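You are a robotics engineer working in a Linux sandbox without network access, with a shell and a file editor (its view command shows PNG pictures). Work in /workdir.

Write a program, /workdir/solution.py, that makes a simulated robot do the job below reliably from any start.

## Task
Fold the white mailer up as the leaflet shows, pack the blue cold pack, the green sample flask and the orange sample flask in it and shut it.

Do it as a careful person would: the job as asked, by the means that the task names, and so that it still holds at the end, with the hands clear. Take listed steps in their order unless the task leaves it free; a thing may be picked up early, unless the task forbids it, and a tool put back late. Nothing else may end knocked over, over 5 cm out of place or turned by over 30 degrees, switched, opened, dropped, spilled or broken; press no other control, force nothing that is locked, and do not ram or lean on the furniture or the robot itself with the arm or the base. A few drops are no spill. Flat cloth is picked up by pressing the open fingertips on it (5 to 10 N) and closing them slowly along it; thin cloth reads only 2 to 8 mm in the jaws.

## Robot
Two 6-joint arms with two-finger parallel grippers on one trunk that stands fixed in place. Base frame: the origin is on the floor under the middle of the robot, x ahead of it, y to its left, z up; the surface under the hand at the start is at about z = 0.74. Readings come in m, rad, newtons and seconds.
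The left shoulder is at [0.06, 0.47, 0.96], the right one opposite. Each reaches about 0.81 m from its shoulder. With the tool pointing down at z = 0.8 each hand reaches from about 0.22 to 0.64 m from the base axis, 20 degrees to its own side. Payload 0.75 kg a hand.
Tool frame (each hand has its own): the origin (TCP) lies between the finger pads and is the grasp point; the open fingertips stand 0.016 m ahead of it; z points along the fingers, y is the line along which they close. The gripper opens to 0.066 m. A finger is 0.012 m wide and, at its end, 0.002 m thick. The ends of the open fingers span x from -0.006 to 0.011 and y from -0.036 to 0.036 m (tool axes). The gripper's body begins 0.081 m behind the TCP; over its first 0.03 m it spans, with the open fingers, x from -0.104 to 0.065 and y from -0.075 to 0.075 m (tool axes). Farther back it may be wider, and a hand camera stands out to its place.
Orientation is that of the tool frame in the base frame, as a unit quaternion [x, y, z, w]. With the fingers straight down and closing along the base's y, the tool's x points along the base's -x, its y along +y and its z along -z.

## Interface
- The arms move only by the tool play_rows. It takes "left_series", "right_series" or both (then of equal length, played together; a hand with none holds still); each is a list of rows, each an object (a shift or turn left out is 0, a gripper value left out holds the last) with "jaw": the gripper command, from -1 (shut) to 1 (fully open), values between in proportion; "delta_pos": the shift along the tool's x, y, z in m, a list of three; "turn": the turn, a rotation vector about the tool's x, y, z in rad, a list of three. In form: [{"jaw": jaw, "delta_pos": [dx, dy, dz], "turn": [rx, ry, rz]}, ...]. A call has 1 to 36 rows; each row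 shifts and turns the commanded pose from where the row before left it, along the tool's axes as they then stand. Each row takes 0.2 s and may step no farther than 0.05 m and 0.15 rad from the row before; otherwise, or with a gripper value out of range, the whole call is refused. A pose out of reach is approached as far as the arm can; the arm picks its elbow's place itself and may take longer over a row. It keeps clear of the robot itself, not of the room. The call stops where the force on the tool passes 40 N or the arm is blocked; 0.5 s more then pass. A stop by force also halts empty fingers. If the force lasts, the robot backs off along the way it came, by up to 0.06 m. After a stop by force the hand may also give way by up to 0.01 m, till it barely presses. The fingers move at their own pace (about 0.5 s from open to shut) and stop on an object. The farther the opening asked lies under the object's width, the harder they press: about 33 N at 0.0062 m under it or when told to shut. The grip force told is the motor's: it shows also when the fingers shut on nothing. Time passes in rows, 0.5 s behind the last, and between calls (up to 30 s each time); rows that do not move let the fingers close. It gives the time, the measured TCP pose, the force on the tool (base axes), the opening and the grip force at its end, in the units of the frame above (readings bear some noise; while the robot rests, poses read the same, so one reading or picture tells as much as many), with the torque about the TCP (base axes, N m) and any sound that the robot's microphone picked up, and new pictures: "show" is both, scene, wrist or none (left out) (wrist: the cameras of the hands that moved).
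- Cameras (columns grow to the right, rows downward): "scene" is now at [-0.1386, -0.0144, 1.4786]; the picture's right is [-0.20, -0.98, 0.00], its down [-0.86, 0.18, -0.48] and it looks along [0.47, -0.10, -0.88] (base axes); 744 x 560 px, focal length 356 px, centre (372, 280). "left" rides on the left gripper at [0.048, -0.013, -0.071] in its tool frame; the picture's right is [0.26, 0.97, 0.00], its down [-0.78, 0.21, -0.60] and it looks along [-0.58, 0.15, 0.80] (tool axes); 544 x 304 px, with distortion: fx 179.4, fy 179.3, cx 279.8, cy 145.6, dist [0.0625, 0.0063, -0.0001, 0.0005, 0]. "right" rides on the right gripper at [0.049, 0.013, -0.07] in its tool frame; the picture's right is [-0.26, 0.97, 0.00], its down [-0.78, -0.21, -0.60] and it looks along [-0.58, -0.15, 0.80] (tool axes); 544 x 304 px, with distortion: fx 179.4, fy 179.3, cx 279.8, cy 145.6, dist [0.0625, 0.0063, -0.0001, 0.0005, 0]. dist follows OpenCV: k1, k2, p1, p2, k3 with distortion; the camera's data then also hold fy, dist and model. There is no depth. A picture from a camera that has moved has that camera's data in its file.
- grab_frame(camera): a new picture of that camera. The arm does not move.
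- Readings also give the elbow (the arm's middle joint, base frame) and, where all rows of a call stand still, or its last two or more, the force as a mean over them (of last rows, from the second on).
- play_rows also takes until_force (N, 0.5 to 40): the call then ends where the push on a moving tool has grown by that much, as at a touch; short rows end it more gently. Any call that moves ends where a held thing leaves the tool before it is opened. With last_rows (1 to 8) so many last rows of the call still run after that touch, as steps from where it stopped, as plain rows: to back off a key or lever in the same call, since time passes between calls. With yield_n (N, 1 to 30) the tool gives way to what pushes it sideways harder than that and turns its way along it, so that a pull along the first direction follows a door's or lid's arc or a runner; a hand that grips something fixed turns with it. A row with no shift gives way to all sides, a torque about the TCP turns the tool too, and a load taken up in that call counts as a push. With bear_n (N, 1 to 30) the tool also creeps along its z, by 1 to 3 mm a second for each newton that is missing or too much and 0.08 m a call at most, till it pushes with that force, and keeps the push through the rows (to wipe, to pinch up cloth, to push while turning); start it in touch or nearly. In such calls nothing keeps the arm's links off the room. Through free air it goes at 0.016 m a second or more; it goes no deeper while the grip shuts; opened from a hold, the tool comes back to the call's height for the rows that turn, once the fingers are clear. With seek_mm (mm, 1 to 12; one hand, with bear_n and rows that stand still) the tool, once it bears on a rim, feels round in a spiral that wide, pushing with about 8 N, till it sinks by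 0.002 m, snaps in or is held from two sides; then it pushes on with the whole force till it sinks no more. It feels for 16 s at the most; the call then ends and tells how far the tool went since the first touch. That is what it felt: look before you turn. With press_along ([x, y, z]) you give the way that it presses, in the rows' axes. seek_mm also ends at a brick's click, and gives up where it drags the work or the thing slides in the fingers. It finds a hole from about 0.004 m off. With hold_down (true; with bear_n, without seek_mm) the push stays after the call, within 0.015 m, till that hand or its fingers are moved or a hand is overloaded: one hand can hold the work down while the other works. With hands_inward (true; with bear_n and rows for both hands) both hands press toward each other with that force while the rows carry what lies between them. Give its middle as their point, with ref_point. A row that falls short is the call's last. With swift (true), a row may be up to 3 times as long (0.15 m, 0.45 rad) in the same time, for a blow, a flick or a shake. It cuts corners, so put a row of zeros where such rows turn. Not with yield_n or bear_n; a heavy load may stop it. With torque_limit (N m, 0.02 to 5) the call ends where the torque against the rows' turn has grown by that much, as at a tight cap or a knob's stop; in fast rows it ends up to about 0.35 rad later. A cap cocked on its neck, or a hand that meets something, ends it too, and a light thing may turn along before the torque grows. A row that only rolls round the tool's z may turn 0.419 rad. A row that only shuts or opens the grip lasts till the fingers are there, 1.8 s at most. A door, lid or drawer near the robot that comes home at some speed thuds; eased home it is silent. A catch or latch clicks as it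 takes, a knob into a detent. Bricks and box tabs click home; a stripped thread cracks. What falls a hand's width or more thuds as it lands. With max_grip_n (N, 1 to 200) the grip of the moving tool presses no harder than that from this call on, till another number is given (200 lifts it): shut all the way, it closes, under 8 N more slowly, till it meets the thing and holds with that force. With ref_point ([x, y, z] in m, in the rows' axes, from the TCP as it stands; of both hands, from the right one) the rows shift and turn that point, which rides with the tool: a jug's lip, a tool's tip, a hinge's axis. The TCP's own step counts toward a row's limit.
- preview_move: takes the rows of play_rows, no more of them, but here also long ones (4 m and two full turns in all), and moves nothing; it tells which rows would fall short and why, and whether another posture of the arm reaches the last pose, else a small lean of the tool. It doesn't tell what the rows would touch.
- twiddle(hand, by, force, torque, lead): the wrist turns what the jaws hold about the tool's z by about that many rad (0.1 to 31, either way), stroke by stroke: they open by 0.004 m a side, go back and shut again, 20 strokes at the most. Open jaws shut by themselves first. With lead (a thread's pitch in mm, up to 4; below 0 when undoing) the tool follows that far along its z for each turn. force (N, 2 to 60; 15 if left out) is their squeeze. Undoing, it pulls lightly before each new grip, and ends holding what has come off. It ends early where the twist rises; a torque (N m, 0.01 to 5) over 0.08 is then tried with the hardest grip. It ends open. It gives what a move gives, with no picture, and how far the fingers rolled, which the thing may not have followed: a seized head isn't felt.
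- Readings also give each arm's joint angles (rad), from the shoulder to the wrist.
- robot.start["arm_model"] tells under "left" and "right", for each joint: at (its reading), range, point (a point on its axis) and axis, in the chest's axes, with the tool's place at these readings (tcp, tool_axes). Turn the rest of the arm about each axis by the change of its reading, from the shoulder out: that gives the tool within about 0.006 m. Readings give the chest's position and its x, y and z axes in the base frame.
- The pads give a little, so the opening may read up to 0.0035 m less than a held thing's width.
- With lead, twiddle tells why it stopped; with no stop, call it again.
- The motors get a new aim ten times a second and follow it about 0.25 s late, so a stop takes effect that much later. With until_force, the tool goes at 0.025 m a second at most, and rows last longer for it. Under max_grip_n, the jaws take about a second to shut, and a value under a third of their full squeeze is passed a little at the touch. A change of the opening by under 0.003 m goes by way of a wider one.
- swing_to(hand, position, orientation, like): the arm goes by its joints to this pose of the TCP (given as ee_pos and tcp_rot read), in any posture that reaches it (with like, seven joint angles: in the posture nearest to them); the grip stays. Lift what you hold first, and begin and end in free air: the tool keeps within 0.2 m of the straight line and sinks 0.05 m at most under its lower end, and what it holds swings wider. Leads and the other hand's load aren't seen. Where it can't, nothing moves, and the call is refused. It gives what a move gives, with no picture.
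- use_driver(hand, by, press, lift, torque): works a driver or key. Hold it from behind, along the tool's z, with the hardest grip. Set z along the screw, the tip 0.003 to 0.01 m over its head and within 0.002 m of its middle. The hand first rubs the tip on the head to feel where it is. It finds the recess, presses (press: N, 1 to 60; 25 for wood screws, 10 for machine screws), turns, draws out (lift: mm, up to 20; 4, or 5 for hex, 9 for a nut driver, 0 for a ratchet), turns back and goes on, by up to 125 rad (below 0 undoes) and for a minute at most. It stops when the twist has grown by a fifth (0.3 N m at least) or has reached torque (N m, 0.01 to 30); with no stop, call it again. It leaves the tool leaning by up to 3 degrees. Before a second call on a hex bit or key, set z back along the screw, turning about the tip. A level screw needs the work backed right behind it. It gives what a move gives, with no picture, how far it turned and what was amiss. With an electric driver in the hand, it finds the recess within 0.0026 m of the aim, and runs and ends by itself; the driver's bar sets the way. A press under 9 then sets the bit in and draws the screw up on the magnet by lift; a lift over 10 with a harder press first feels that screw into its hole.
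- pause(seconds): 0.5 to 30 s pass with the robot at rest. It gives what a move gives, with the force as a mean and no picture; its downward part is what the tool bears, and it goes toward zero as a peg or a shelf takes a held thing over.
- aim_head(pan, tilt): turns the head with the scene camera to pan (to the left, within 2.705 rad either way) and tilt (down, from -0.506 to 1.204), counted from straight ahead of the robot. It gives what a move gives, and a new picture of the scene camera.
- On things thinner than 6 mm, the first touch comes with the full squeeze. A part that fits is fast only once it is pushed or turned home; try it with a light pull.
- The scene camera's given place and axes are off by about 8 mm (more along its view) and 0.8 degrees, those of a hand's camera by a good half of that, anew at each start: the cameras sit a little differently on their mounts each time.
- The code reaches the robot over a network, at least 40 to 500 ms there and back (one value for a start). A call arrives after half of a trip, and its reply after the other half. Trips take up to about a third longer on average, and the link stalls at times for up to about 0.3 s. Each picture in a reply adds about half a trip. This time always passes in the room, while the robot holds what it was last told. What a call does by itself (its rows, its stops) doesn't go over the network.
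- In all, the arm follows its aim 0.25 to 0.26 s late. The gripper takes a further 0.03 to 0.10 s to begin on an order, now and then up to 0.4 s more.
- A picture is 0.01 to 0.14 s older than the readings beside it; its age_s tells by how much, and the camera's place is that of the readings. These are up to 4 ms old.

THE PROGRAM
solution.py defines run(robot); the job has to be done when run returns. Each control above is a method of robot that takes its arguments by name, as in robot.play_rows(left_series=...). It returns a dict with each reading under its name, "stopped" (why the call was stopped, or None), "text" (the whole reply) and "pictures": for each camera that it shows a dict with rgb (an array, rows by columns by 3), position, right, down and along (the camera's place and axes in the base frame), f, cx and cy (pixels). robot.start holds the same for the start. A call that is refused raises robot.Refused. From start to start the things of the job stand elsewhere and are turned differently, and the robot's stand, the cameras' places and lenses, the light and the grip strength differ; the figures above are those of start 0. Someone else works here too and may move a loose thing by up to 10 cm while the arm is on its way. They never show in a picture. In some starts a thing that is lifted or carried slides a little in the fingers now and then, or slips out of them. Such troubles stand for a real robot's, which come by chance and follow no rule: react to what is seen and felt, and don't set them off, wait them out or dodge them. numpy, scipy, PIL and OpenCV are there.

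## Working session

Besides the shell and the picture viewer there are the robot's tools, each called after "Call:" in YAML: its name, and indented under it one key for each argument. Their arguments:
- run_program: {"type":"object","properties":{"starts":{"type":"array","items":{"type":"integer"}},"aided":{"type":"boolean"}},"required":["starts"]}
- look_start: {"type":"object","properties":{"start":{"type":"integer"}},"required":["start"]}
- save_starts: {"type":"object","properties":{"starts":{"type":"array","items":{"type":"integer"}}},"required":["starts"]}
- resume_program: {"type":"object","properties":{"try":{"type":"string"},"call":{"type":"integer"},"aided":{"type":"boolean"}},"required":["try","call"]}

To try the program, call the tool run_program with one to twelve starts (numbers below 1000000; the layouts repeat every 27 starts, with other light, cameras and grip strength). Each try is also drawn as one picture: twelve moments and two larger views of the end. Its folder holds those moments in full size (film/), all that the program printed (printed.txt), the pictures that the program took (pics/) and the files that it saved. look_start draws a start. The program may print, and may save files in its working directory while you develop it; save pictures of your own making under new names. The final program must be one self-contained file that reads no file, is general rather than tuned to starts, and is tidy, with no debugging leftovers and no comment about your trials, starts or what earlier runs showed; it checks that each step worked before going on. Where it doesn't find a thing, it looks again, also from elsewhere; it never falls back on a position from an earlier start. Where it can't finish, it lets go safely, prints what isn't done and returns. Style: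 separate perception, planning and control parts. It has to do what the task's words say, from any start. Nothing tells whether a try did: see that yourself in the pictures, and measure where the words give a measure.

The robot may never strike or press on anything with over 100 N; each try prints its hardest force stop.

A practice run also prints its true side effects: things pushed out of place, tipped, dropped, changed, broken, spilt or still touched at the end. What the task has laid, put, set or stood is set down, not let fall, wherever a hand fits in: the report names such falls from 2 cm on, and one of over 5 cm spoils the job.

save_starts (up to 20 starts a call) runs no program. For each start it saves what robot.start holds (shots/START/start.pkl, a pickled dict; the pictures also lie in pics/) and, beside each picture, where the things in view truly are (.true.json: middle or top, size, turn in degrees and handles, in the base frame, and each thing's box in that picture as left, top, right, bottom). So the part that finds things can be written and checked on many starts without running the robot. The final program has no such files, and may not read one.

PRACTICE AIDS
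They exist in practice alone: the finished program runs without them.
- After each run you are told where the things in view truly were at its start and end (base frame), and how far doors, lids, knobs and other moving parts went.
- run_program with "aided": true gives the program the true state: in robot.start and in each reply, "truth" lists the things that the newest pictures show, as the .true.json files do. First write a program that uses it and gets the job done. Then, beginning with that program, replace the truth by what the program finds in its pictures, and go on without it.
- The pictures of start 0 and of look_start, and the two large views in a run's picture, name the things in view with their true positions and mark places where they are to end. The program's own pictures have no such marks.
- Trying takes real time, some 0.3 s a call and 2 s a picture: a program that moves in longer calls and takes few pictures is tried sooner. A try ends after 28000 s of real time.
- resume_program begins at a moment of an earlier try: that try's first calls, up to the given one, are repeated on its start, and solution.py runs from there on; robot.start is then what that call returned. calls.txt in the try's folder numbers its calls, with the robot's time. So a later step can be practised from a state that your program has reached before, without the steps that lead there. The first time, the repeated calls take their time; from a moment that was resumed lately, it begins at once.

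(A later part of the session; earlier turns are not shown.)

```bash
cd /workdir; cat src/4_ctrl.py; cat dev/design.py dev/off.py dev/dry.py dev/mk.sh
```

```text
# ----------------------------------------------------------------------------------------
# Control
# ----------------------------------------------------------------------------------------

ROW_TIME = 0.2
ROW_SHIFT, ROW_TURN, ROWS_PER_CALL = 0.042, 0.135, 36
DOWN = np.diag([-1.0, 1.0, -1.0])
TIP = np.array([0.004, 0, 0.017])


def hand_pose(position, heading=0, lean=0, toward=0, point=TIP):
    """The tool's pose with its point at a position.

    The hand's camera looks along the bearing heading and the jaws close across it; the
    fingers lean from straight down toward the bearing toward.
    """
    rotation = turn(turn(Z, toward) @ -Y, lean) @ turn(Z, heading) @ DOWN
    return frame(position - rotation @ point, rotation)


def jaw_for(width):
    return float(np.clip(2 * width / OPENING - 1, -1, 1))


class Arm:
    """One arm: where it is, where it is meant to go, and the rows queued for it.

    The joints are soft and have friction. So the motors are aimed ahead of the goal: by the
    friction's dead band in the direction of travel, and by the give that yields a wanted push.
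    """

    STIFFNESS = np.array([43, 265, 227, 10.4, 37, 10.4])
    DEAD_BAND = np.array([5, 10, 6, 2, 2, 4]) * 1e-3

    def __init__(self, hand, start):
        self.hand, self.chain = hand, Chain(start, hand)
        self.take(start)
        self.pushing_point = TIP
        self.resync()

    def take(self, reply):
        rotation = Rotation.from_quat(reply[self.hand + "_tcp_rot"]).as_matrix()
        self.read = frame(reply[self.hand + "_ee_pos"], rotation)
        self.q = self.chain.read_joints(self.read, np.array(reply[self.hand + "_joint angles"])[Chain.JOINTS])
        self.force = np.array(reply[self.hand + "_ft_force"])
        self.width = reply[self.hand + "_grip_width"]

    def resync(self):
        """Take the place where the arm has got to as its goal and as the motors' aim."""
        self.sent_q = self.aim_q = self.goal_q = self.q
        self.lead, self.push, self.rows = np.zeros(6), np.zeros(3), []

    @property
    def pose(self):
        return self.chain.true_pose(self.q)

    @property
    def tip(self):
        return carry(self.pose, TIP)

    @property
    def goal(self):
        return self.chain.true_pose(self.goal_q)

    def _step(self, q, jaw=None):
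        """Queue one step of the goal; it takes more than one row only where one is too short."""
        self.lead = np.clip(self.lead + 3 * (q - self.goal_q), -self.DEAD_BAND, self.DEAD_BAND)
        self.goal_q = q
        pose, jacobian, _ = self.chain.links(q)
        wrench = np.r_[self.push, np.cross(pose[:3, :3] @ self.pushing_point, self.push)]
        start, end = self.aim_q, q + self.lead + jacobian.T @ wrench / self.STIFFNESS
        step = gap(self.chain.read_pose(start), self.chain.read_pose(end))
        count = int(max(np.linalg.norm(step[:3]) / 0.048, np.linalg.norm(step[3:]) / 0.146)) + 1
        self.rows += [(start + share * (end - start), jaw) for share in np.arange(1, count + 1) / count]
        self.aim_q = end

    def send(self, count):
        """The first queued rows in the robot's form, as steps from the motors' last aim."""
        series = []
        for aim_q, jaw in self.rows[:count]:
            while True:
                step = inverse(self.chain.read_pose(self.sent_q)) @ self.chain.read_pose(aim_q)
                shift, rotation = step[:3, 3], to_rotvec(step[:3, :3])
                if np.linalg.norm(shift) < 0.0495 and np.linalg.norm(rotation) < 0.149:
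                    break
                aim_q = 0.9 * aim_q + 0.1 * self.sent_q
            self.sent_q = aim_q
            series.append({"delta_pos": shift.tolist(), "turn": rotation.tolist(), **({} if jaw is None else {"jaw": jaw})})
        return series

    def line(self, pose, speed=0.15, jaw=None, push=None, rows=1):
        """Queue a straight move of the tool, along which its push changes to the given force."""
        start, first_push = self.goal, self.push
        step = gap(start, pose)
        count = int(np.ceil(max(np.linalg.norm(step[:3]) / (speed * ROW_TIME), np.linalg.norm(step[3:]) / ROW_TURN, rows)))
        for share in np.arange(1, count + 1) / count:
            q, miss = self.chain.joints(nudged(start, share * step), self.goal_q)
            if miss > 0.003:
                raise Trouble(f"the {self.hand} hand cannot reach {pose[:3, 3].round(3)}")
            if push is not None:
                self.push = first_push + share * (push - first_push)
            self._step(q, jaw)
        return self

    def shift(self, by, **how):
        return self.line(shifted(self.goal, by), **how)

    def swing(self, pose, jaw=None):
        """Queue a move by the joints, through free air."""
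        end = self.chain.posture(pose)
        if end is None:
            raise Trouble(f"the {self.hand} hand cannot reach {pose[:3, 3].round(3)}")
        path = np.linspace(self.goal_q, end, 25)
        poses = [self.chain.read_pose(q) for q in path]
        steps = np.array([gap(a, b) for a, b in zip(poses, poses[1:])])
        rows = np.maximum(np.linalg.norm(steps[:, :3], axis=1) / ROW_SHIFT, np.linalg.norm(steps[:, 3:], axis=1) / ROW_TURN)
        rows = np.r_[0, np.cumsum(rows + 1e-6)]
        for at in np.linspace(0, rows[-1], int(rows[-1]) + 2)[1:]:
            self._step(np.array([np.interp(at, rows, joint) for joint in path.T]), jaw)
        return self

    def wait(self, rows=1, jaw=None):
        self.rows += [(self.aim_q, jaw)] * rows
        return self

    def learn(self, share):
        """Put a share of what the last free move fell short by down to the motors' aim."""
        self.sent_q = self.aim_q = self.aim_q - share * (self.goal_q - self.q)
        self.lead = np.clip(self.lead + 3 * (self.goal_q - self.q), -self.DEAD_BAND, self.DEAD_BAND)

    def miss(self):
        return np.linalg.norm(self.tip - carry(self.goal, TIP))


class Rig:
    """Both arms and the cameras."""

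    def __init__(self, robot):
        self.robot, self.reply = robot, robot.start
        self.arms = {hand: Arm(hand, robot.start) for hand in HANDS}
        pictures = robot.start["pictures"]
        self.mounts = {hand: find_mount(pictures[hand], inverse(arm.read) @ told_pose(pictures[hand]))
                       for hand, arm in self.arms.items()}
        self.scene_pose = told_pose(pictures["scene"])

    def take(self, reply):
        self.reply = reply
        for arm in self.arms.values():
            arm.take(reply)

    def play(self, **options):
        """Play the queued rows of both arms. Returns why they were stopped, or None."""
        moving = [arm for arm in self.arms.values() if arm.rows]
        count = max(len(arm.rows) for arm in moving)
        for arm in moving:
            arm.wait(count - len(arm.rows))
        for _ in range(count + 8):
            series = {arm.hand + "_series": arm.send(ROWS_PER_CALL) for arm in moving}
            self.take(self.robot.play_rows(**series, **options))
            stopped, done = self.reply["stopped"], ROWS_PER_CALL
            if stopped and "left the tool" not in stopped:
                break
            if stopped:
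                # Loose card that springs off the fingers ends a call too, and slackens both arms: go on from there.
                done = int(re.search(r"row (\d+)", stopped)[1]) - 1
                for arm in self.arms.values():
                    arm.sent_q = arm.q
                    arm.wait()
                    if arm not in moving:
                        self.take(self.robot.play_rows(**{arm.hand + "_series": arm.wait().send(2)}))
                        arm.rows = []
            for arm in moving:
                arm.rows = arm.rows[done:]
            if not moving[0].rows:
                return None
        for arm in self.arms.values():
            arm.resync()
        return stopped

    def move(self, within=None):
        """Play rows that lead through free air; within is how close the fingertips have to come."""
        moving = [arm for arm in self.arms.values() if arm.rows]
        for _ in range(4):
            if self.play():
                raise Trouble(f"a hand was stopped on its way: {self.reply['stopped']}")
            off = [arm for arm in moving if within and arm.miss() > within]
            for arm in moving:
                arm.learn(0.9 if arm in off else 0.3)
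            if not off:
                return
            moving = [arm.shift(np.zeros(3)) for arm in off]
        self.play()

    def view(self, camera):
        pose = self.scene_pose if camera == "scene" else self.arms[camera].pose @ self.mounts[camera]
        return View(self.robot.grab_frame(camera=camera)["pictures"][camera], pose)
"""offline design of hand orientations"""
exec(open('/workdir/dev/off.py').read())
from scipy.spatial import cKDTree
np.set_printoptions(precision=2)
def _f2():
    P=[]
    for d in np.r_[0,6,12,np.arange(20,90,9.)]:
        h=min(5+22*d/67,27); c=4*max(0,1-d/67); t=min(2.4+25.6*d/62,28)
        P.append(np.array([[c+i*h,j*t,17-d] for i in (-1,0,1) for j in (0,1)])*MM)
    return np.vstack(P)
F2=_f2(); BODY2={'rail':_box((-23,23),(-75,75),(89,117),14),'cube':_box((40,63),(-25,25),(87,107),14),'mount':_box((-120,-23),(-25,25),(107,152),16),'wrist':_box((-32,32),(-32,32),(117,240),22)}
def cloud2(pose,width):
    f=F2+Y*max(width,0)/2; return {k:carry(pose,p) for k,p in {'f':np.vstack([f,f*[1,-1,1]]),**BODY2}.items()}
DEEP=np.tile(17-F2[:,2]*1e3,2)
def arm_cloud(hand,pose,width,q=None):
    c=CH[hand]; q=c.posture(pose) if q is None else q; P=[*cloud2(pose,width).values()]
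    if q is not None:
        pts=c.links(q)[2]; line=np.linspace(pts[4],pts[2],12); P+= [line+d*.03 for d in (X,-X,Y,-Y,Z,-Z)]
    return np.vstack(P)
def obstacles(p):
    """distance of points to the plate, the wall, the leaflet, the tank and the nozzle"""
    return {'plate':np.maximum(p[:,0]-.167,p[:,2]-.83).min(),'wall':(p[:,1]+.57).min(),'tank':np.maximum(np.hypot(p[:,0]-.515,p[:,1]-.245)-.085,p[:,2]-.825).min(),
            'nozzle':np.maximum(np.hypot(p[:,0]-.31,p[:,1]-.2)-.075,p[:,2]-.79).min(),'leaflet':np.maximum(.65-p[:,0],p[:,2]-1.05).min()}
def margins(hand,pose,m,width,q0,touch=(),other=None,ignore=()):
    """name -> (value, wanted)"""
    c=CH[hand]; q,miss=c.joints(pose,q0); out={'miss':(-miss*3e3,0),'q5':(abs(q[4])*60,22),'q3':(q[2]*60,30),'lim':(min((q-c.limits[:,0])[[0,1,3,4,5]].min(),(c.limits[:,1]-q).min())*60,12)}
    C=cloud2(pose,width); allp=np.vstack(list(C.values())); cut=np.cumsum([len(v) for v in C.values()])[:-1]
    for name in PANELS:
        if name in ignore: continue
        d=m.distance(name,allp)*1e3
        for part,dd in zip(C,np.split(d,cut)):
            if part=='f':
                if name in touch: out[f'f/{name}']=((dd-.05*DEEP)[DEEP>15].min()*2,0)
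                else: out[f'f/{name}']=(dd.min(),4)
            else: out[f'{part}/{name}']=(dd.min(),14)
    body=allp[cut[0]:]; out['table']=((body[:,2].min()-TABLE)*1e3,28); out['f/table']=(((C['f'][:,2]-TABLE)*1e3-.1*DEEP)[DEEP>15].min(),0)
    for k,v in obstacles(allp).items(): out[k]=(v*1e3,20)
    if other is not None: out['other']=(other.query(arm_cloud(hand,pose,width,q))[0].min()*1e3,28)
    return out,q
def ori(x): return x[0],np.hypot(x[1],x[2]),np.degrees(np.arctan2(x[2],x[1]))
def bad(out,slack=.5): return '; '.join(f'{k} {v:.0f}' for k,(v,w) in out.items() if v<w-slack)
def design(hand,stages,guess,stay=.03,smooth=.06,other=None,fix=()):
    """stages: dicts with p (point in the mailer's frame, mm), m, width, touch, point; guess: (heading, lean, toward) each"""
    other=None if other is None else cKDTree(other); prev=None; q=None; res=[]
    for st_,g in zip(stages,guess):
        m=st_['m']; x0=np.array([g[0],g[1]*cs(g[2])[0],g[1]*cs(g[2])[1]],float); oth=cKDTree(st_['other']) if 'other' in st_ else other
        def pose(x): h,l,t=ori(x); return hand_pose(m.point(*st_['p']),h+m.place[2],l,t+m.place[2],st_.get('point',TIP))
        if q is None or st_.get('fresh'):
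            q=CH[hand].posture(pose(x0))
            if q is None: q=(sols(hand,pose(x0)) or [np.array([0,.4,1.3,0,1.4,0])])[0]
        ev=lambda x: margins(hand,pose(x),m,st_.get('width',0),q,st_.get('touch',()),oth,st_.get('ignore',()))
        def r(x): return np.r_[[max(w-v,0) for v,w in ev(x)[0].values()],stay*(x-x0)*[.5,1,1],smooth*(x-(x0 if prev is None else prev))*[.5,1,1]]
        x=x0 if stay>9 else optimize.least_squares(r,x0,diff_step=None,x_scale=5,max_nfev=25,jac=lambda x:np.stack([(r(x+d)-r(x-d))/2 for d in np.eye(3)],1)).x
        out,q=ev(x); prev=x; res.append(pose(x)); print(st_.get('tag',''),np.round(st_['p']),np.round(ori(x)),'q',q,bad(out),flush=True)
    return res
def check(hand,poses,ms,width=0,touch=(),other=None,q=None):
    other=None if other is None else cKDTree(other)
    for i,(p,m) in enumerate(zip(poses,ms)):
        if q is None: q=CH[hand].posture(p)
        if q is None: q=(sols(hand,p) or [np.array([0,.4,1.3,0,1.4,0])])[0]
        out,q=margins(hand,p,m,width[i] if np.ndim(width) else width,q,touch,other); print(i,'q',q,bad(out))
def MF(S,**f): return Mailer(S,{LONG[k]:v for k,v in f.items()})
def ear_point(s,wall,t,r=43,w=27,off=5):
    c,n=cs(t); return wall*(59-r*n+off*c),s*(90+r*c+off*n),w
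"""offline access to the code with a checkpoint's calibration"""
import sys,pickle,numpy as np,glob
src=''.join(open(f).read() for f in sorted(glob.glob('/workdir/src/[0-9]_*.py')))+open('/workdir/dev/harness.py').read()+open('/workdir/dev/steps.py').read()
exec(compile(src,'all','exec'),globals())
d=pickle.load(open('/workdir/runs/053_start13/ck85.pkl','rb')); CH={}
for h in HANDS: CH[h]=Chain.__new__(Chain); CH[h].__dict__.update(d['chains'][h])
def sols(h,pose):
    c=CH[h]; out=[]; reach=pose[:3,3]-.2*pose[:3,2]-c.shoulder; hd=np.arctan2(reach[1],reach[0])*c.axes[0][2]
    for r4 in (-1.5,0,1.5):
        for p in (-1,1):
            for r6 in (-2,0,2):
                q,m=c.joints(pose,np.array([hd,.4,1.3,r4,p,r6]))
                if m<.001 and q[2]>0 and not any(abs(q-o).max()<.05 for o in out): out.append(q)
    return out
"""kinematic dry run of solution.py from a checkpoint: catches errors and unreachable poses"""
import sys,os,traceback,pickle,re,numpy as np
os.makedirs('/workdir/tmp/dry',exist_ok=True); os.chdir('/workdir/tmp/dry')
src=open('/workdir/solution.py').read(); G={'__name__':'sol','DRY':True}; exec(compile(src,'solution.py','exec'),G)
out=sys.stdout
class Fake:
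    class Refused(Exception): pass
    def __init__(s): s.start={}; s.q=None; s.t=0; s.w={'left':.066,'right':.066}; s.pics=pickle.load(open('/workdir/shots/13/start.pkl','rb'))['pictures']
    def reply(s,pics=()):
        r={'time_s':s.t,'stopped':None,'text':'','pictures':{c:s.pics[c] for c in pics}}
        for h,a in s.job.rig.arms.items():
            P=a.chain.read_pose(a.goal_q); q=np.zeros(7); q[[0,1,3,4,5,6]]=a.goal_q
            r.update({h+'_gripper_force':0,h+'_ee_pos':P[:3,3],h+'_tcp_rot':G['Rotation'].from_matrix(P[:3,:3]).as_quat(),h+'_joint angles':q,h+'_ft_force':-a.push,h+'_wrist_torque':[0,0,0],h+'_grip_width':s.w[h]})
        return r
    def play_rows(s,**k):
        for h in ('left','right'):
            for r in k.get(h+'_series',[]):
                if 'jaw' in r: s.w[h]=.06 if k.get('max_grip_n',200)<20 else (r['jaw']+1)*.033
        s.t+=.2*len(k.get('left_series') or k['right_series'])+.7; return s.reply()
    def pause(s,seconds): s.t+=seconds; return s.reply()
    def grab_frame(s,camera): return {'pictures':{camera:s.pics[camera]},'text':''}
_step=G['Arm']._step
def step(a,q,jaw=None):
    lim=min((q-a.chain.limits[:,0]).min(),(a.chain.limits[:,1]-q).min())
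    if abs(q[4])<.28 or lim<.08: print('  ! singular/limit',a.hand,'call',f.job.rig.robot.n+1,q.round(2).tolist(),file=out)
    _step(a,q,jaw)
G['Arm']._step=step
f=Fake(); b=G['begin']
def begin(robot,ck=None):
    f.job=b(robot,ck); return f.job
G['begin']=begin
try: G['run'](f); print('dry ok, sim s',round(f.t),file=out)
except Exception: print(''.join(traceback.format_exc().splitlines(True)[-7:]),file=out)
cat > tmp/last_r.py
cat src/[0-9]_*.py dev/harness.py dev/steps.py tmp/last_r.py > solution.py
n=$(ls -d runs/* | tail -1 | sed 's/runs.//;s/_.*//'); cat dev/steps.py tmp/last_r.py > tmp/hist/after_$n.py
[ "$1" = n ] || python3 dev/dry.py
```

```bash
cd /workdir; cat src/2_percept.py; ls runs/093_start13 runs/092_start13
```

```text
# ----------------------------------------------------------------------------------------
# Perception
# ----------------------------------------------------------------------------------------

def told_pose(picture):
    axes = np.stack([picture["right"], picture["down"], picture["along"]], 1)
    return frame(picture["position"], Rotation.from_matrix(axes).as_matrix())


class View:
    """A picture together with the pose of the camera that took it."""

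    def __init__(self, picture, pose):
        self.picture, self.pose = picture, pose
        self.rgb = picture["rgb"].astype(np.float32)
        self.pale = cv2.GaussianBlur(self.rgb.min(2), (0, 0), 0.7)

    def project(self, points, pose=None):
        picture = self.picture
        seen = carry(inverse(self.pose if pose is None else pose), points)
        depth = np.maximum(seen[..., 2], 1e-3)
        x, y = seen[..., 0] / depth, seen[..., 1] / depth
        k1, k2, p1, p2 = picture.get("dist", np.zeros(5))[:4]
        r2 = np.minimum(x * x + y * y, 9)
        gain = 1 + k1 * r2 + k2 * r2 * r2
        column = x * gain + 2 * p1 * x * y + p2 * (r2 + 2 * x * x)
        row = y * gain + p1 * (r2 + 2 * y * y) + 2 * p2 * x * y
        return np.stack([picture["cx"] + picture["f"] * column - 0.5,
                         picture["cy"] + picture.get("fy", picture["f"]) * row - 0.5], -1)

    def from_above(self, xs, ys, height):
        """The picture laid on a level plane, with rows along xs and columns along ys."""
        grid = np.stack(np.meshgrid(xs, ys, [height], indexing="ij"), -1)[:, :, 0]
        pixels = self.project(grid).astype(np.float32)
        return cv2.remap(self.rgb, pixels[..., 0], pixels[..., 1], cv2.INTER_LINEAR)


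def sample(image, pixels):
    return ndimage.map_coordinates(image, [pixels[..., 1], pixels[..., 0]], order=1, cval=np.nan)


def best_offsets(strength, offsets, reach):
    """Per row of edge strengths, the offset of the best edge near the middle and its strength."""
    best = np.clip(np.argmax(strength * np.exp(-0.5 * (offsets / reach) ** 2), 1), 1, len(offsets) - 2)
    before, at, after = (strength[np.arange(len(best)), best + i] for i in (-1, 0, 1))
    bend = before - 2 * at + after
    fine = np.clip(0.5 * (before - after) / np.where(bend < 0, bend, -np.inf), -1, 1)
    return offsets[best] + fine * (offsets[1] - offsets[0]), at


def fit_edges(project, state, spread, measure, reaches):
    """Fit a state so that the points project(state) fall on edges, in searches that narrow.

    measure(state, reach) gives the edges' pixels, their normals and which of them were found.
    Returns the state, what the edges tell about it (an inverse covariance) and how many fit.
    """
    prior, start = np.diag(1 / np.square(spread)), state
    for reach in reaches:
        edges, normals, found = measure(state, reach)
        scale = max(0.5, reach / 5)
        for _ in range(3):
            pixels = project(state)
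            miss = ((edges - pixels) * normals).sum(1)
            slopes = np.stack([((project(state + step) - pixels) * normals).sum(1) / step.sum()
                               for step in np.diag(spread) * 1e-3], 1)
            weight = found / (scale ** 2 + miss ** 2) / 4
            knowledge = slopes.T @ (weight[:, None] * slopes)
            state = state + np.linalg.solve(knowledge + prior, slopes.T @ (weight * miss) - prior @ (state - start))
    return state, knowledge, int((found & (abs(miss) < 1)).sum())


def image_normals(view, points, tangents, outward, pose=None):
    """The pixels of points on edges, and the edges' normals in the picture on the outward side."""
    pixels = view.project(points, pose)
    along = unit(view.project(points + MM * tangents, pose) - pixels + 1e-9)
    normals = np.stack([along[:, 1], -along[:, 0]], 1)
    side = ((view.project(points + MM * outward, pose) - pixels) * normals).sum(1)
    return pixels, normals * np.where(side < 0, -1, 1)[:, None]


# The corners of a finger in the tool's frame, with y counted from its pad.
FINGER_OUTLINE = [((0.0174, 0.0205, -0.025), (0.0088, 0.0024, 0.017), 14, X),
                  ((0.0088, 0.0001, 0.017), (-0.0009, 0.0001, 0.0169), 6, Z),
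                  ((-0.0009, 0.0001, 0.0169), (-0.0194, 0.0052, -0.035), 14, -X)]
OPENING = 0.066


def find_mount(picture, told):
    """A hand camera's true pose in the tool's frame, from where it sees the open fingers."""
    points, tangents, signs = [], [], []
    for side in (1, -1):
        for start, end, count, _ in FINGER_OUTLINE:
            start, end = (np.add(corner, OPENING / 2 * Y) * [1, side, 1] for corner in (start, end))
            shares = np.linspace(0.08, 0.94, count) if count > 6 else np.linspace(0.2, 0.8, count)
            points += [start + share * (end - start) for share in shares]
            tangents += [unit(end - start)] * count
            signs += [side] * count
    points, tangents, signs = np.array(points), np.array(tangents), np.array(signs)
    view = View(picture, told)

    def outline(step):
        pixels = view.project(points, nudged(told, step))
        along = unit(view.project(points + MM * tangents, nudged(told, step)) - pixels)
        return pixels, np.stack([-along[:, 1], along[:, 0]], 1) * signs[:, None]

    def measure(step, reach):
        pixels, normals = outline(step)
        offsets = np.arange(-reach - 1, reach + 1.1, 0.5)
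        line = sample(sharp, pixels[:, None] + offsets[:, None] * normals[:, None])
        offset, strength = best_offsets(np.nan_to_num(line[:, 4:] - line[:, :-4]), offsets[2:-2], np.inf)
        return pixels + offset[:, None] * normals, normals, strength > 15

    sharp = cv2.GaussianBlur(view.rgb[..., 1], (0, 0), 0.7)
    soft = np.log(cv2.GaussianBlur(view.rgb[..., 1], (0, 0), 1.5) + 15)
    steps = np.arange(-0.016, 0.0161, 0.0016)
    shifts = np.stack(np.meshgrid(steps, steps, steps), -1).reshape(-1, 3)
    pixels, normals = view.project(points - shifts[:, None]), outline(np.zeros(6))[1]
    contrast = np.nan_to_num(sample(soft, pixels + 3 * normals) - sample(soft, pixels - 3 * normals))
    score = np.minimum(contrast, 0.5).mean(1) - np.square(shifts / 0.087).sum(1)
    step = np.r_[shifts[np.argmax(score)], 0, 0, 0]
    step = fit_edges(lambda step: view.project(points, nudged(told, step)), step,
                     [0.01] * 3 + [0.01] * 3, measure, (6, 4, 3, 2))[0]
    return nudged(told, step)


def spot_blank(view):
    """The flat blank's rough place (x, y, yaw) and how well it matches, from a view of the table."""
    cell = 4 * MM
    xs, ys = np.arange(-0.2, 0.9, cell), np.arange(-0.8, 0.6, cell)
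    top = view.from_above(xs, ys, TABLE + CARD)
    pale, bright = top.min(2), top.max(2)
    work = np.ix_((xs > 0.22) & (xs < 0.64), abs(ys + 0.15) < 0.4)
    white = np.percentile(pale[work], 90)
    card = (pale > 0.68 * white) & (pale > 0.75 * bright)
    evidence = np.where(card, 1, np.where(bright > 0.4 * white, -1, 0)).astype(np.float32)
    half, best = 88, (-np.inf, None)
    for yaw in range(-60, 61, 3):
        corners = flat_polygon() @ turn(Z, yaw)[:2, :2].T / cell + half
        inside = cv2.fillPoly(np.zeros((2 * half + 1,) * 2, np.float32), [np.int32(corners[:, ::-1].round())], 1)
        pattern = 2 * inside - cv2.dilate(inside, np.ones((13, 13)))
        score = cv2.matchTemplate(evidence, pattern, cv2.TM_CCORR) / abs(pattern).sum()
        row, column = np.unravel_index(score.argmax(), score.shape)
        if score[row, column] > best[0]:
            best = score[row, column], np.array([xs[row + half], ys[column + half], yaw])
    return best[1], best[0]


def sight_on_blank(view, place, reaches):
    """The camera's pose as the flat blank's outline shows it: pose, inverse covariance, edge count."""
    points, outward = flat_edges()
    points, outward = carry(on_table(place), points), outward @ turn(Z, place[2]).T
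    white, bright = np.percentile(view.pale, 97), view.rgb.max(2)

    def measure(step, reach):
        pixels, normals = image_normals(view, points, np.cross(outward, Z), outward, nudged(view.pose, step))
        offsets = np.arange(-reach - 3, reach + 3.1, 0.5)
        lines = pixels[:, None] + offsets[:, None] * normals[:, None]
        pale = sample(view.pale, lines)
        card_on_table = (pale[:, :-12] > 0.55 * white) & (sample(bright, lines)[:, 12:] > 0.36 * white)
        drop = np.nan_to_num((pale[:, 4:-8] - pale[:, 8:-4]) * card_on_table)
        offset, strength = best_offsets(drop, offsets[6:-6], reach)
        return pixels + offset[:, None] * normals, normals, strength > 0.1 * white

    step, knowledge, count = fit_edges(lambda step: view.project(points, nudged(view.pose, step)), np.zeros(6),
                                       [0.008] * 3 + [0.05] * 3, measure, reaches)
    return nudged(view.pose, step), knowledge, count


class Survey:
    """Finds both arms' errors, the scene camera's pose and the blank's place from sights on the blank."""

    def __init__(self, chains, mounts, scene_pose, place):
        self.chains, self.mounts, self.told_scene, self.first_place = chains, mounts, scene_pose, place
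        self.place, self.scene_pose, self.sights = place, scene_pose, []
        arm = Chain.ERROR_SPREAD
        self.spread = np.r_[0.05, 0.05, 10, [0.008] * 3, [0.014] * 3, arm, arm]
        self.state = np.zeros(len(self.spread))

    def add(self, camera, q, pose, knowledge):
        """Take in a camera's pose that was sighted with the blank at its present estimate."""
        play = np.zeros(6) if camera == "scene" else np.square([0.9 * MM] * 3 + [0.004] * 3)
        covariance = np.linalg.inv(knowledge + np.eye(6)) + np.diag(play)
        weights = np.linalg.cholesky(np.linalg.inv(covariance)).T
        self.sights.append((camera, q, inverse(on_table(self.place)) @ pose, weights))
        self.state = optimize.least_squares(self.misses, self.state, loss="soft_l1", f_scale=2).x
        self.place, self.scene_pose, errors = self._unpack(self.state)
        for hand in HANDS:
            self.chains[hand].error = errors[hand]

    def _unpack(self, state):
        values = state * self.spread
        errors = dict(zip(HANDS, np.split(values[9:], 2)))
        return self.first_place + values[:3], nudged(self.told_scene, values[3:9]), errors

    def misses(self, state):
        place, scene_pose, errors = self._unpack(state)
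        misses = [state]
        for camera, q, relative, weights in self.sights:
            pose = scene_pose
            if camera != "scene":
                pose = self.chains[camera].true_pose(q, errors[camera]) @ self.mounts[camera]
            misses.append(weights @ gap(on_table(place) @ relative, pose))
        return np.concatenate(misses)
runs/092_start13:
calls.txt
ck434.pkl
ck446.pkl
ck450.pkl
film
film.png
log.txt
pics
printed.txt
shot416_scene.pkl
shot418_scene.pkl
shot420_scene.pkl
shot422_scene.pkl
shot424_scene.pkl
shot426_scene.pkl
shot428_scene.pkl
shot430_scene.pkl
shot432_scene.pkl
shot434_scene.pkl
shot436_scene.pkl
shot438_scene.pkl
shot440_scene.pkl
shot442_scene.pkl
shot444_scene.pkl
shot446_scene.pkl
shot448_scene.pkl
shot450_scene.pkl
solution.py

runs/093_start13:
calls.txt
ck462.pkl
ck472.pkl
ck486.pkl
film
film.png
log.txt
pics
printed.txt
shot447_scene.pkl
shot449_scene.pkl
shot451_scene.pkl
shot453_scene.pkl
shot455_scene.pkl
shot457_scene.pkl
shot459_scene.pkl
shot461_scene.pkl
shot464_scene.pkl
shot466_scene.pkl
shot468_scene.pkl
shot470_scene.pkl
shot472_scene.pkl
shot474_scene.pkl
shot476_scene.pkl
shot478_scene.pkl
shot480_scene.pkl
shot482_scene.pkl
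shot484_scene.pkl
shot486_scene.pkl
shot488_scene.pkl
shot490_scene.pkl
shot492_scene.pkl
shot495_scene.pkl
shot497_scene.pkl
shot499_scene.pkl
solution.py
```

```bash
cd /workdir; cat runs/092_start13/log.txt | cut -c1-220; ls runs/092_start13/pics | tail -3; cat runs/093_start13/log.txt | cut -c1-220
```

```text
#416 t0 grab scene base [0.331, -0.093, 0.742] yaw 0 tilt 0 | F=84 B=86 LFe=90 Lo=90 Lt=84 Li=95 Ro=90 Rt=84 Ri=96 lid=-5 Rw=-1 
#418 left  pl [336.4 -91.2   0.1] tip [-11.8 -88.4 129.7] goal [-13.5 -88.2 130. ]  F [ 0. -0. -6.] w40
#420 around  pl [336.4 -91.2   0.1] tip [ 69.5 -70.7 134.8] goal [ 71.  -70.  135.9] Lw=9.1 Rw=-0.8 lid=-5.0 B=86.5 F [-8. -4.  1.] w50
   clear  
#422 lid held  pl [336.4 -91.2   0.1] tip [ 71.1 -70.5 134.5] goal [ 71.  -70.  135.9] Lw=9.1 Rw=-0.8 lid=-4.8 B=86.5 F [-6. -2.  1.] w2
#424 (-30, 130)  pl [336.4 -91.2   0.1] tip [ 99.2 130.2 127.5] goal [101.2 130.  126.5] Lw=9.1 lid=-4.8 B=86.5 F=None flap=0.5 F [-8.  6.  2.] w0
   clear  
#426 (24, 121)  pl [335.7 -91.2   0.4] tip [ 56.1 125.  133.3] goal [ 49.1 120.7 134.2] Lw=28.8 lid=-4.7 B=None F=None flap=0.5 F [10. -6. -5.] w10
   clear  f-/left wing -1
#428 (45, 88)  pl [330.7 -92.6   2.2] tip [ 42.   94.1 136.3] goal [ 36.   88.  137.3] Lw=77.8 lid=-5.3 B=None F=None flap=0.5 F [-8. 11.  2.] w66
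   clear  f-/left wing 0
#430 (35, 48)  pl [333.4 -91.7   1.4] tip [ 42.4  51.3 134.2] goal [ 41.   47.5 135.8] Lw=142.6 lid=-5.3 B=86.5 F=None flap=0.5 F [-10.  11.   1.] w66
   clear  
#432 (1.5, 44)  pl [336.5 -89.1  -0.4] tip [ 67.5  41.9 129.5] goal [ 69.6  42.4 131. ] Lw=172.0 lid=-4.8 B=86.5 F=None flap=0.5 F [-7.  6.  1.] w9
   clear  f+/lid -1; f+/flap -1; f+/left wing -1; f-/left wing 0
#434 (1.5, 44)  pl [336.5 -89.1  -0.4] tip [ 67.6  41.8 129.4] goal [ 69.6  42.4 131. ] Lw=172.0 lid=-4.8 B=86.5 F=None flap=0.5 F [-6.  7.  1.] w8
   clear  f+/lid -1; f+/flap -1; f+/left wing -1; f-/left wing -0
== checkpoint 434 
#436 (-30, 130)  pl [337.1 -90.3   0.4] tip [  97.6 -129.6  128. ] goal [  98.9 -130.   126.5] Rw=-0.8 lid=-5.0 B=86.5 F=None flap=0.5 F [-8. -3.  2.] w0
   clear  
#438 (24, 121)  pl [336.4 -90.2   0.1] tip [  51.1 -122.2  135.2] goal [  46.9 -120.2  134.2] Rw=34.4 lid=-4.9 B=86.5 F=None flap=0.5 F [11.  2. -3.] w10
   clear  f+/right wing -1
#440 (45, 88)  pl [335.4 -89.7  -0.5] tip [ 28.8 -89.9 137.5] goal [ 28.3 -87.3 137.3] Rw=86.0 lid=-5.4 B=86.5 F=None flap=0.5 F [-8. -5.  3.] w66
   clear  f+/right wing -0
#442 (35, 48)  pl [336.5 -90.4   0.5] tip [ 35.7 -49.3 135. ] goal [ 36.2 -47.3 135.8] Rw=136.4 lid=-5.6 B=86.5 F=None flap=0.5 F [-8. -5.  2.] w66
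   clear  f+/right wing 0
#444 (1.5, 44)  pl [338.4 -91.3   1.2] tip [ 69.4 -45.5 130.1] goal [ 66.9 -43.7 131. ] Rw=172.0 lid=-5.6 B=86.5 F=None flap=0.5 F [ 2. -2.  1.] w8
   clear  f+/right wing -0; f-/lid -1; f-/flap -1; f-/right wing -1
#446 (1.5, 44)  pl [338.4 -91.3   1.2] tip [ 69.3 -45.6 130. ] goal [ 66.9 -43.7 131. ] Rw=172.0 lid=-5.6 B=86.5 F=None flap=0.5 F [ 1. -1.  1.] w8
   clear  f+/right wing -0; f-/lid -1; f-/flap -0; f-/right wing -1
== checkpoint 446 
#448 left  pl [338.4 -91.3   1.3] tip [  61.6 -148.5  133.2] goal [  60.4 -150.1  132.6] Lw=172.0 Rw=97.8 lid=-5.7 B=86.5 F=None flap=0.5 F [ 8.  3. -3.] w66
      base [0.333, -0.093, 0.741] yaw 1 tilt 0 | B=86 LBe=90 Lo=90 Lt=84 Li=95 Ro=90 Rt=83 lid=-6 Lw=172 Rw=98 flap=0
#450 left  pl [339.  -92.2   1. ] tip [ 60.3 151.6 133.2] goal [ 59.2 151.2 132.6] Lw=103.6 Rw=97.7 lid=-6.9 B=None F=None flap=None F [ 8. -7. -3.] w66
      base [0.334, -0.094, 0.741] yaw 1 tilt 0 | LFe=90 LBe=90 Lo=90 Lt=84 Li=95 Ro=90 Rt=83 Ri=96 lid=-7 Lw=104 Rw=98
== checkpoint 450 
511_scene.png
513_scene.json
513_scene.png
#447 t0 grab scene base [0.333, -0.093, 0.741] yaw 1 tilt 0 | B=86 LBe=90 Lt=84 Li=95 Ro=90 Rt=83 Ri=96 lid=-6 Lw=172 Rw=172 flap=0 
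#449 left  pl [338.6 -91.4   1.6] tip [  60.2 -149.3  133. ] goal [  59.4 -150.3  132.6] Lw=172.0 Rw=98.2 lid=-5.7 B=86.5 F=None flap=0.5 F [ 8.  2. -5.] w66
      base [0.333, -0.093, 0.741] yaw 1 tilt 0 | B=86 LBe=90 Lo=90 Lt=84 Li=95 Ro=90 Rt=83 lid=-6 Lw=172 Rw=98 flap=0
#451 behind  pl [338.3 -91.3   1.2] tip [119.3 -34.5 220.7] goal [121.2 -34.4 221.9] flap=0.5 lid=-5.7 B=86.5 Lw=172.0 Rw=98.1 F [-8. -4.  0.] w0
   clear  f+/flap 5
#453 30  pl [335.4 -92.2  -1.1] tip [ 84.9 -38.1 234.1] goal [ 75.5 -30.9 234.8] flap=10.6 lid=-1.5 B=86.5 Lw=172.0 Rw=98.1 F [12.  2. -0.] w0
   clear  f+/flap -1
#455 75  pl [334.5 -91.1  -2.2] tip [ 58.1 -36.9 221.6] goal [ 48.6 -32.2 213.8] flap=39.2 lid=0.0 B=86.5 Lw=172.0 Rw=98.1 F [9. 1. 3.] w0
   clear  f+/flap -1
#457 108  pl [335.5 -91.1  -2.2] tip [ 58.7 -34.6 210.3] goal [ 41.1 -32.7 188.3] flap=52.5 lid=-1.3 B=86.5 Lw=172.0 Rw=98.1 F [ 6. -2. 19.] w0
   clear  f+/flap -1; f-/flap 0
#459 rest  pl [334.3 -93.4   0.5] tip [ 78.7 -32.2 258. ] goal [ 79.2 -31.7 259.7] flap=25.2 lid=-4.3 B=86.7 Lw=172.0 Rw=98.1 F [-8. -3. -1.] w0
#461 left  pl [334.4 -94.2   0.1] tip [ 58.3 151.  132.6] goal [ 57.5 151.3 132.5] Lw=103.6 Rw=98.0 lid=-5.9 B=86.7 F=None flap=25.1 F [ 8. -7. -3.] w65
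      base [0.329, -0.096, 0.741] yaw 0 tilt 0 | B=87 LFe=90 LBe=90 Lo=90 Lt=84 Li=95 Rt=83 lid=-6 Lw=104 Rw=98 flap=25
== checkpoint 462 
#464 behind  pl [334.5 -94.4   0.5] tip [112.6 -10.2 164.1] goal [109.  -10.7 155.3] flap=50.0 lid=-13.2 B=86.7 Lw=103.6 Rw=98.0 F [ 3.  1. 12.] w0
   clear  f+/lid 1; f+/flap 0; rail/flap -1
#466 10  pl [327.4 -94.7  -0.5] tip [ 62.2 -10.5 168.2] goal [ 57.7  -9.  167.9] flap=25.9 lid=10.0 B=86.7 Lw=103.4 Rw=98.0 F [10.  6.  0.] w0
   clear  f+/lid -1; f+/flap -1; rail/flap -1
#468 30  pl [317.4 -94.4  -3.7] tip [ 42.3  -8.8 160.6] goal [ 37.4  -7.5 158.6] flap=25.1 lid=13.7 B=91.0 Lw=103.3 Rw=97.9 F [9. 6. 1.] w0
   clear  f+/lid -1; f+/flap -1; rail/flap -1
#470 60  pl [293.4 -93.1  -9.2] tip [ 33.6  -6.9 132.4] goal [ 26.9  -7.  126.8] flap=30.4 lid=None B=91.0 Lw=103.1 Rw=97.7 F [4. 1. 5.] w0
   clear  f+/lid -1; f+/flap -1; f-/lid -1; rail/flap -1; cube/flap 0
#472 rest  pl [286.2 -94.  -13. ] tip [ 76.8   5.9 209.3] goal [ 75.8   7.1 211.9] flap=25.8 lid=8.9 B=91.0 Lw=103.0 Rw=97.7 F [ 0.  0. -4.] w0
== checkpoint 472 
#474 above  pl [284.4 -93.4 -12.9] tip [-22.6  -8.8 215.6] goal [-24.4 -10.2 215.7] flap=28.7 lid=None B=91.0 F=83.5 Lw=103.0 Rw=97.7 F [-3. -8. -1.] w66
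#476 down  pl [286.6 -94.4 -12.9] tip [-26.1  -8.4 156.7] goal [-26.8  -9.7 155.6] flap=35.5 lid=49.5 B=91.0 F=83.5 Lw=None Rw=None F [-0.  1.  6.] w66
        want [-59. 150.   6. 161.] width 66
   clear  f+/flap -1
#478 (44, 80)  pl [294.3 -95.8 -12.1] tip [-34.1  -8.5 139.5] goal [-34.3  -9.6 138.9] flap=34.3 lid=55.7 B=91.0 F=83.5 Lw=None Rw=None F [-4. -4.  3.] w57
        want [-54. 137.   3. 140.] width 57
   clear  f+/flap -0
#480 (45, 95)  pl [303.4 -96.3 -11.7] tip [-39.8  -9.2 133.3] goal [-39.2 -10.8 132.8] flap=33.5 lid=60.5 B=91.0 F=83.5 Lw=None Rw=None F [-0.  2.  4.] w51
        want [-47. 128.   4. 137.] width 51
   clear  f+/flap -1
#482 (46, 112)  pl [313.  -97.7 -10.2] tip [-44.8  -9.2 128.5] goal [-44.1 -10.3 128.4] flap=32.0 lid=63.9 B=91.0 F=83.5 Lw=None Rw=None F [-1.  1.  4.] w43
        want [-37. 122.   4. 135.] width 43
   clear  f+/flap -0
#484 (56, 112)  pl [314.4 -98.  -10.4] tip [-50.4  -9.2 113.8] goal [-53.3 -10.1 114. ] flap=30.9 lid=72.6 B=None F=83.5 Lw=None Rw=None F [0. 1. 6.] w43
        want [-44. 104.  -5. 124.] width 43
   clear  f+/flap -1
#486 (68, 112)  pl [314.4 -98.  -10.4] tip [-55.7  -9.2  95.3] goal [-59.2  -9.9  95.3] flap=30.2 lid=82.7 B=None F=83.5 Lw=None Rw=None F [0. 0. 4.] w43
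        want [-47.  82. -14. 109.] width 43
   clear  f+/flap -1
== checkpoint 486 
#488 open  pl [314.7 -97.9 -10.2] tip [-73.7  -9.7 103. ] goal [-78.6  -8.7 104.2] flap=27.2 lid=71.2 B=None F=83.5 Lw=None Rw=None F [-0.  1. -5.] w66
        want [-82. 101. -17. 107.] width 66
   clear  f+/flap -1; f-/lid -1
#490 80  pl [314.4 -97.7 -10.4] tip [-83.2  -9.1  98.3] goal [-90.1  -8.6  99. ] flap=25.6 lid=79.0 B=None F=83.5 Lw=None Rw=None F [-3. -8.  2.] w66
        want [-94. 104. -29.  94.] width 66
   clear  f-/lid -1
#492 90  pl [314.4 -97.5 -10.5] tip [-85.   -8.5  83.9] goal [-91.8  -9.   83. ] flap=20.7 lid=86.6 B=None F=83.5 Lw=None Rw=None F [ 2. -1.  7.] w66
        want [-96.  88. -30.  78.] width 66
   clear  f-/lid -0
#495 pressed  pl [314.4 -97.5 -10.5] tip [-84.9  -8.9  82. ] goal [-91.8  -9.   83. ] flap=11.9 lid=87.5 B=None F=83.5 Lw=None Rw=None F [ 1.  1. 10.] w66
#497 off  pl [314.4 -97.7 -10.4] tip [-88.9  -9.5 139.9] goal [-91.9  -8.6 143.1] flap=19.8 lid=58.2 B=None F=83.5 Lw=None Rw=None F [ 1. -1. -4.] w66
#499 later  pl [314.4 -97.7 -10.4] tip [-88.9  -9.5 139.9] goal [-91.9  -8.6 143.1] flap=19.8 lid=57.5 B=None F=83.5 Lw=None Rw=None F [ 1. -1. -4.] w66
      base [0.309, -0.099, 0.741] yaw -11 tilt 0 | F=84 LFe=90 RFe=90 Lo=90 Lt=84 Li=95 Ro=90 Rt=83 Ri=96 lid=58 flap=20
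```

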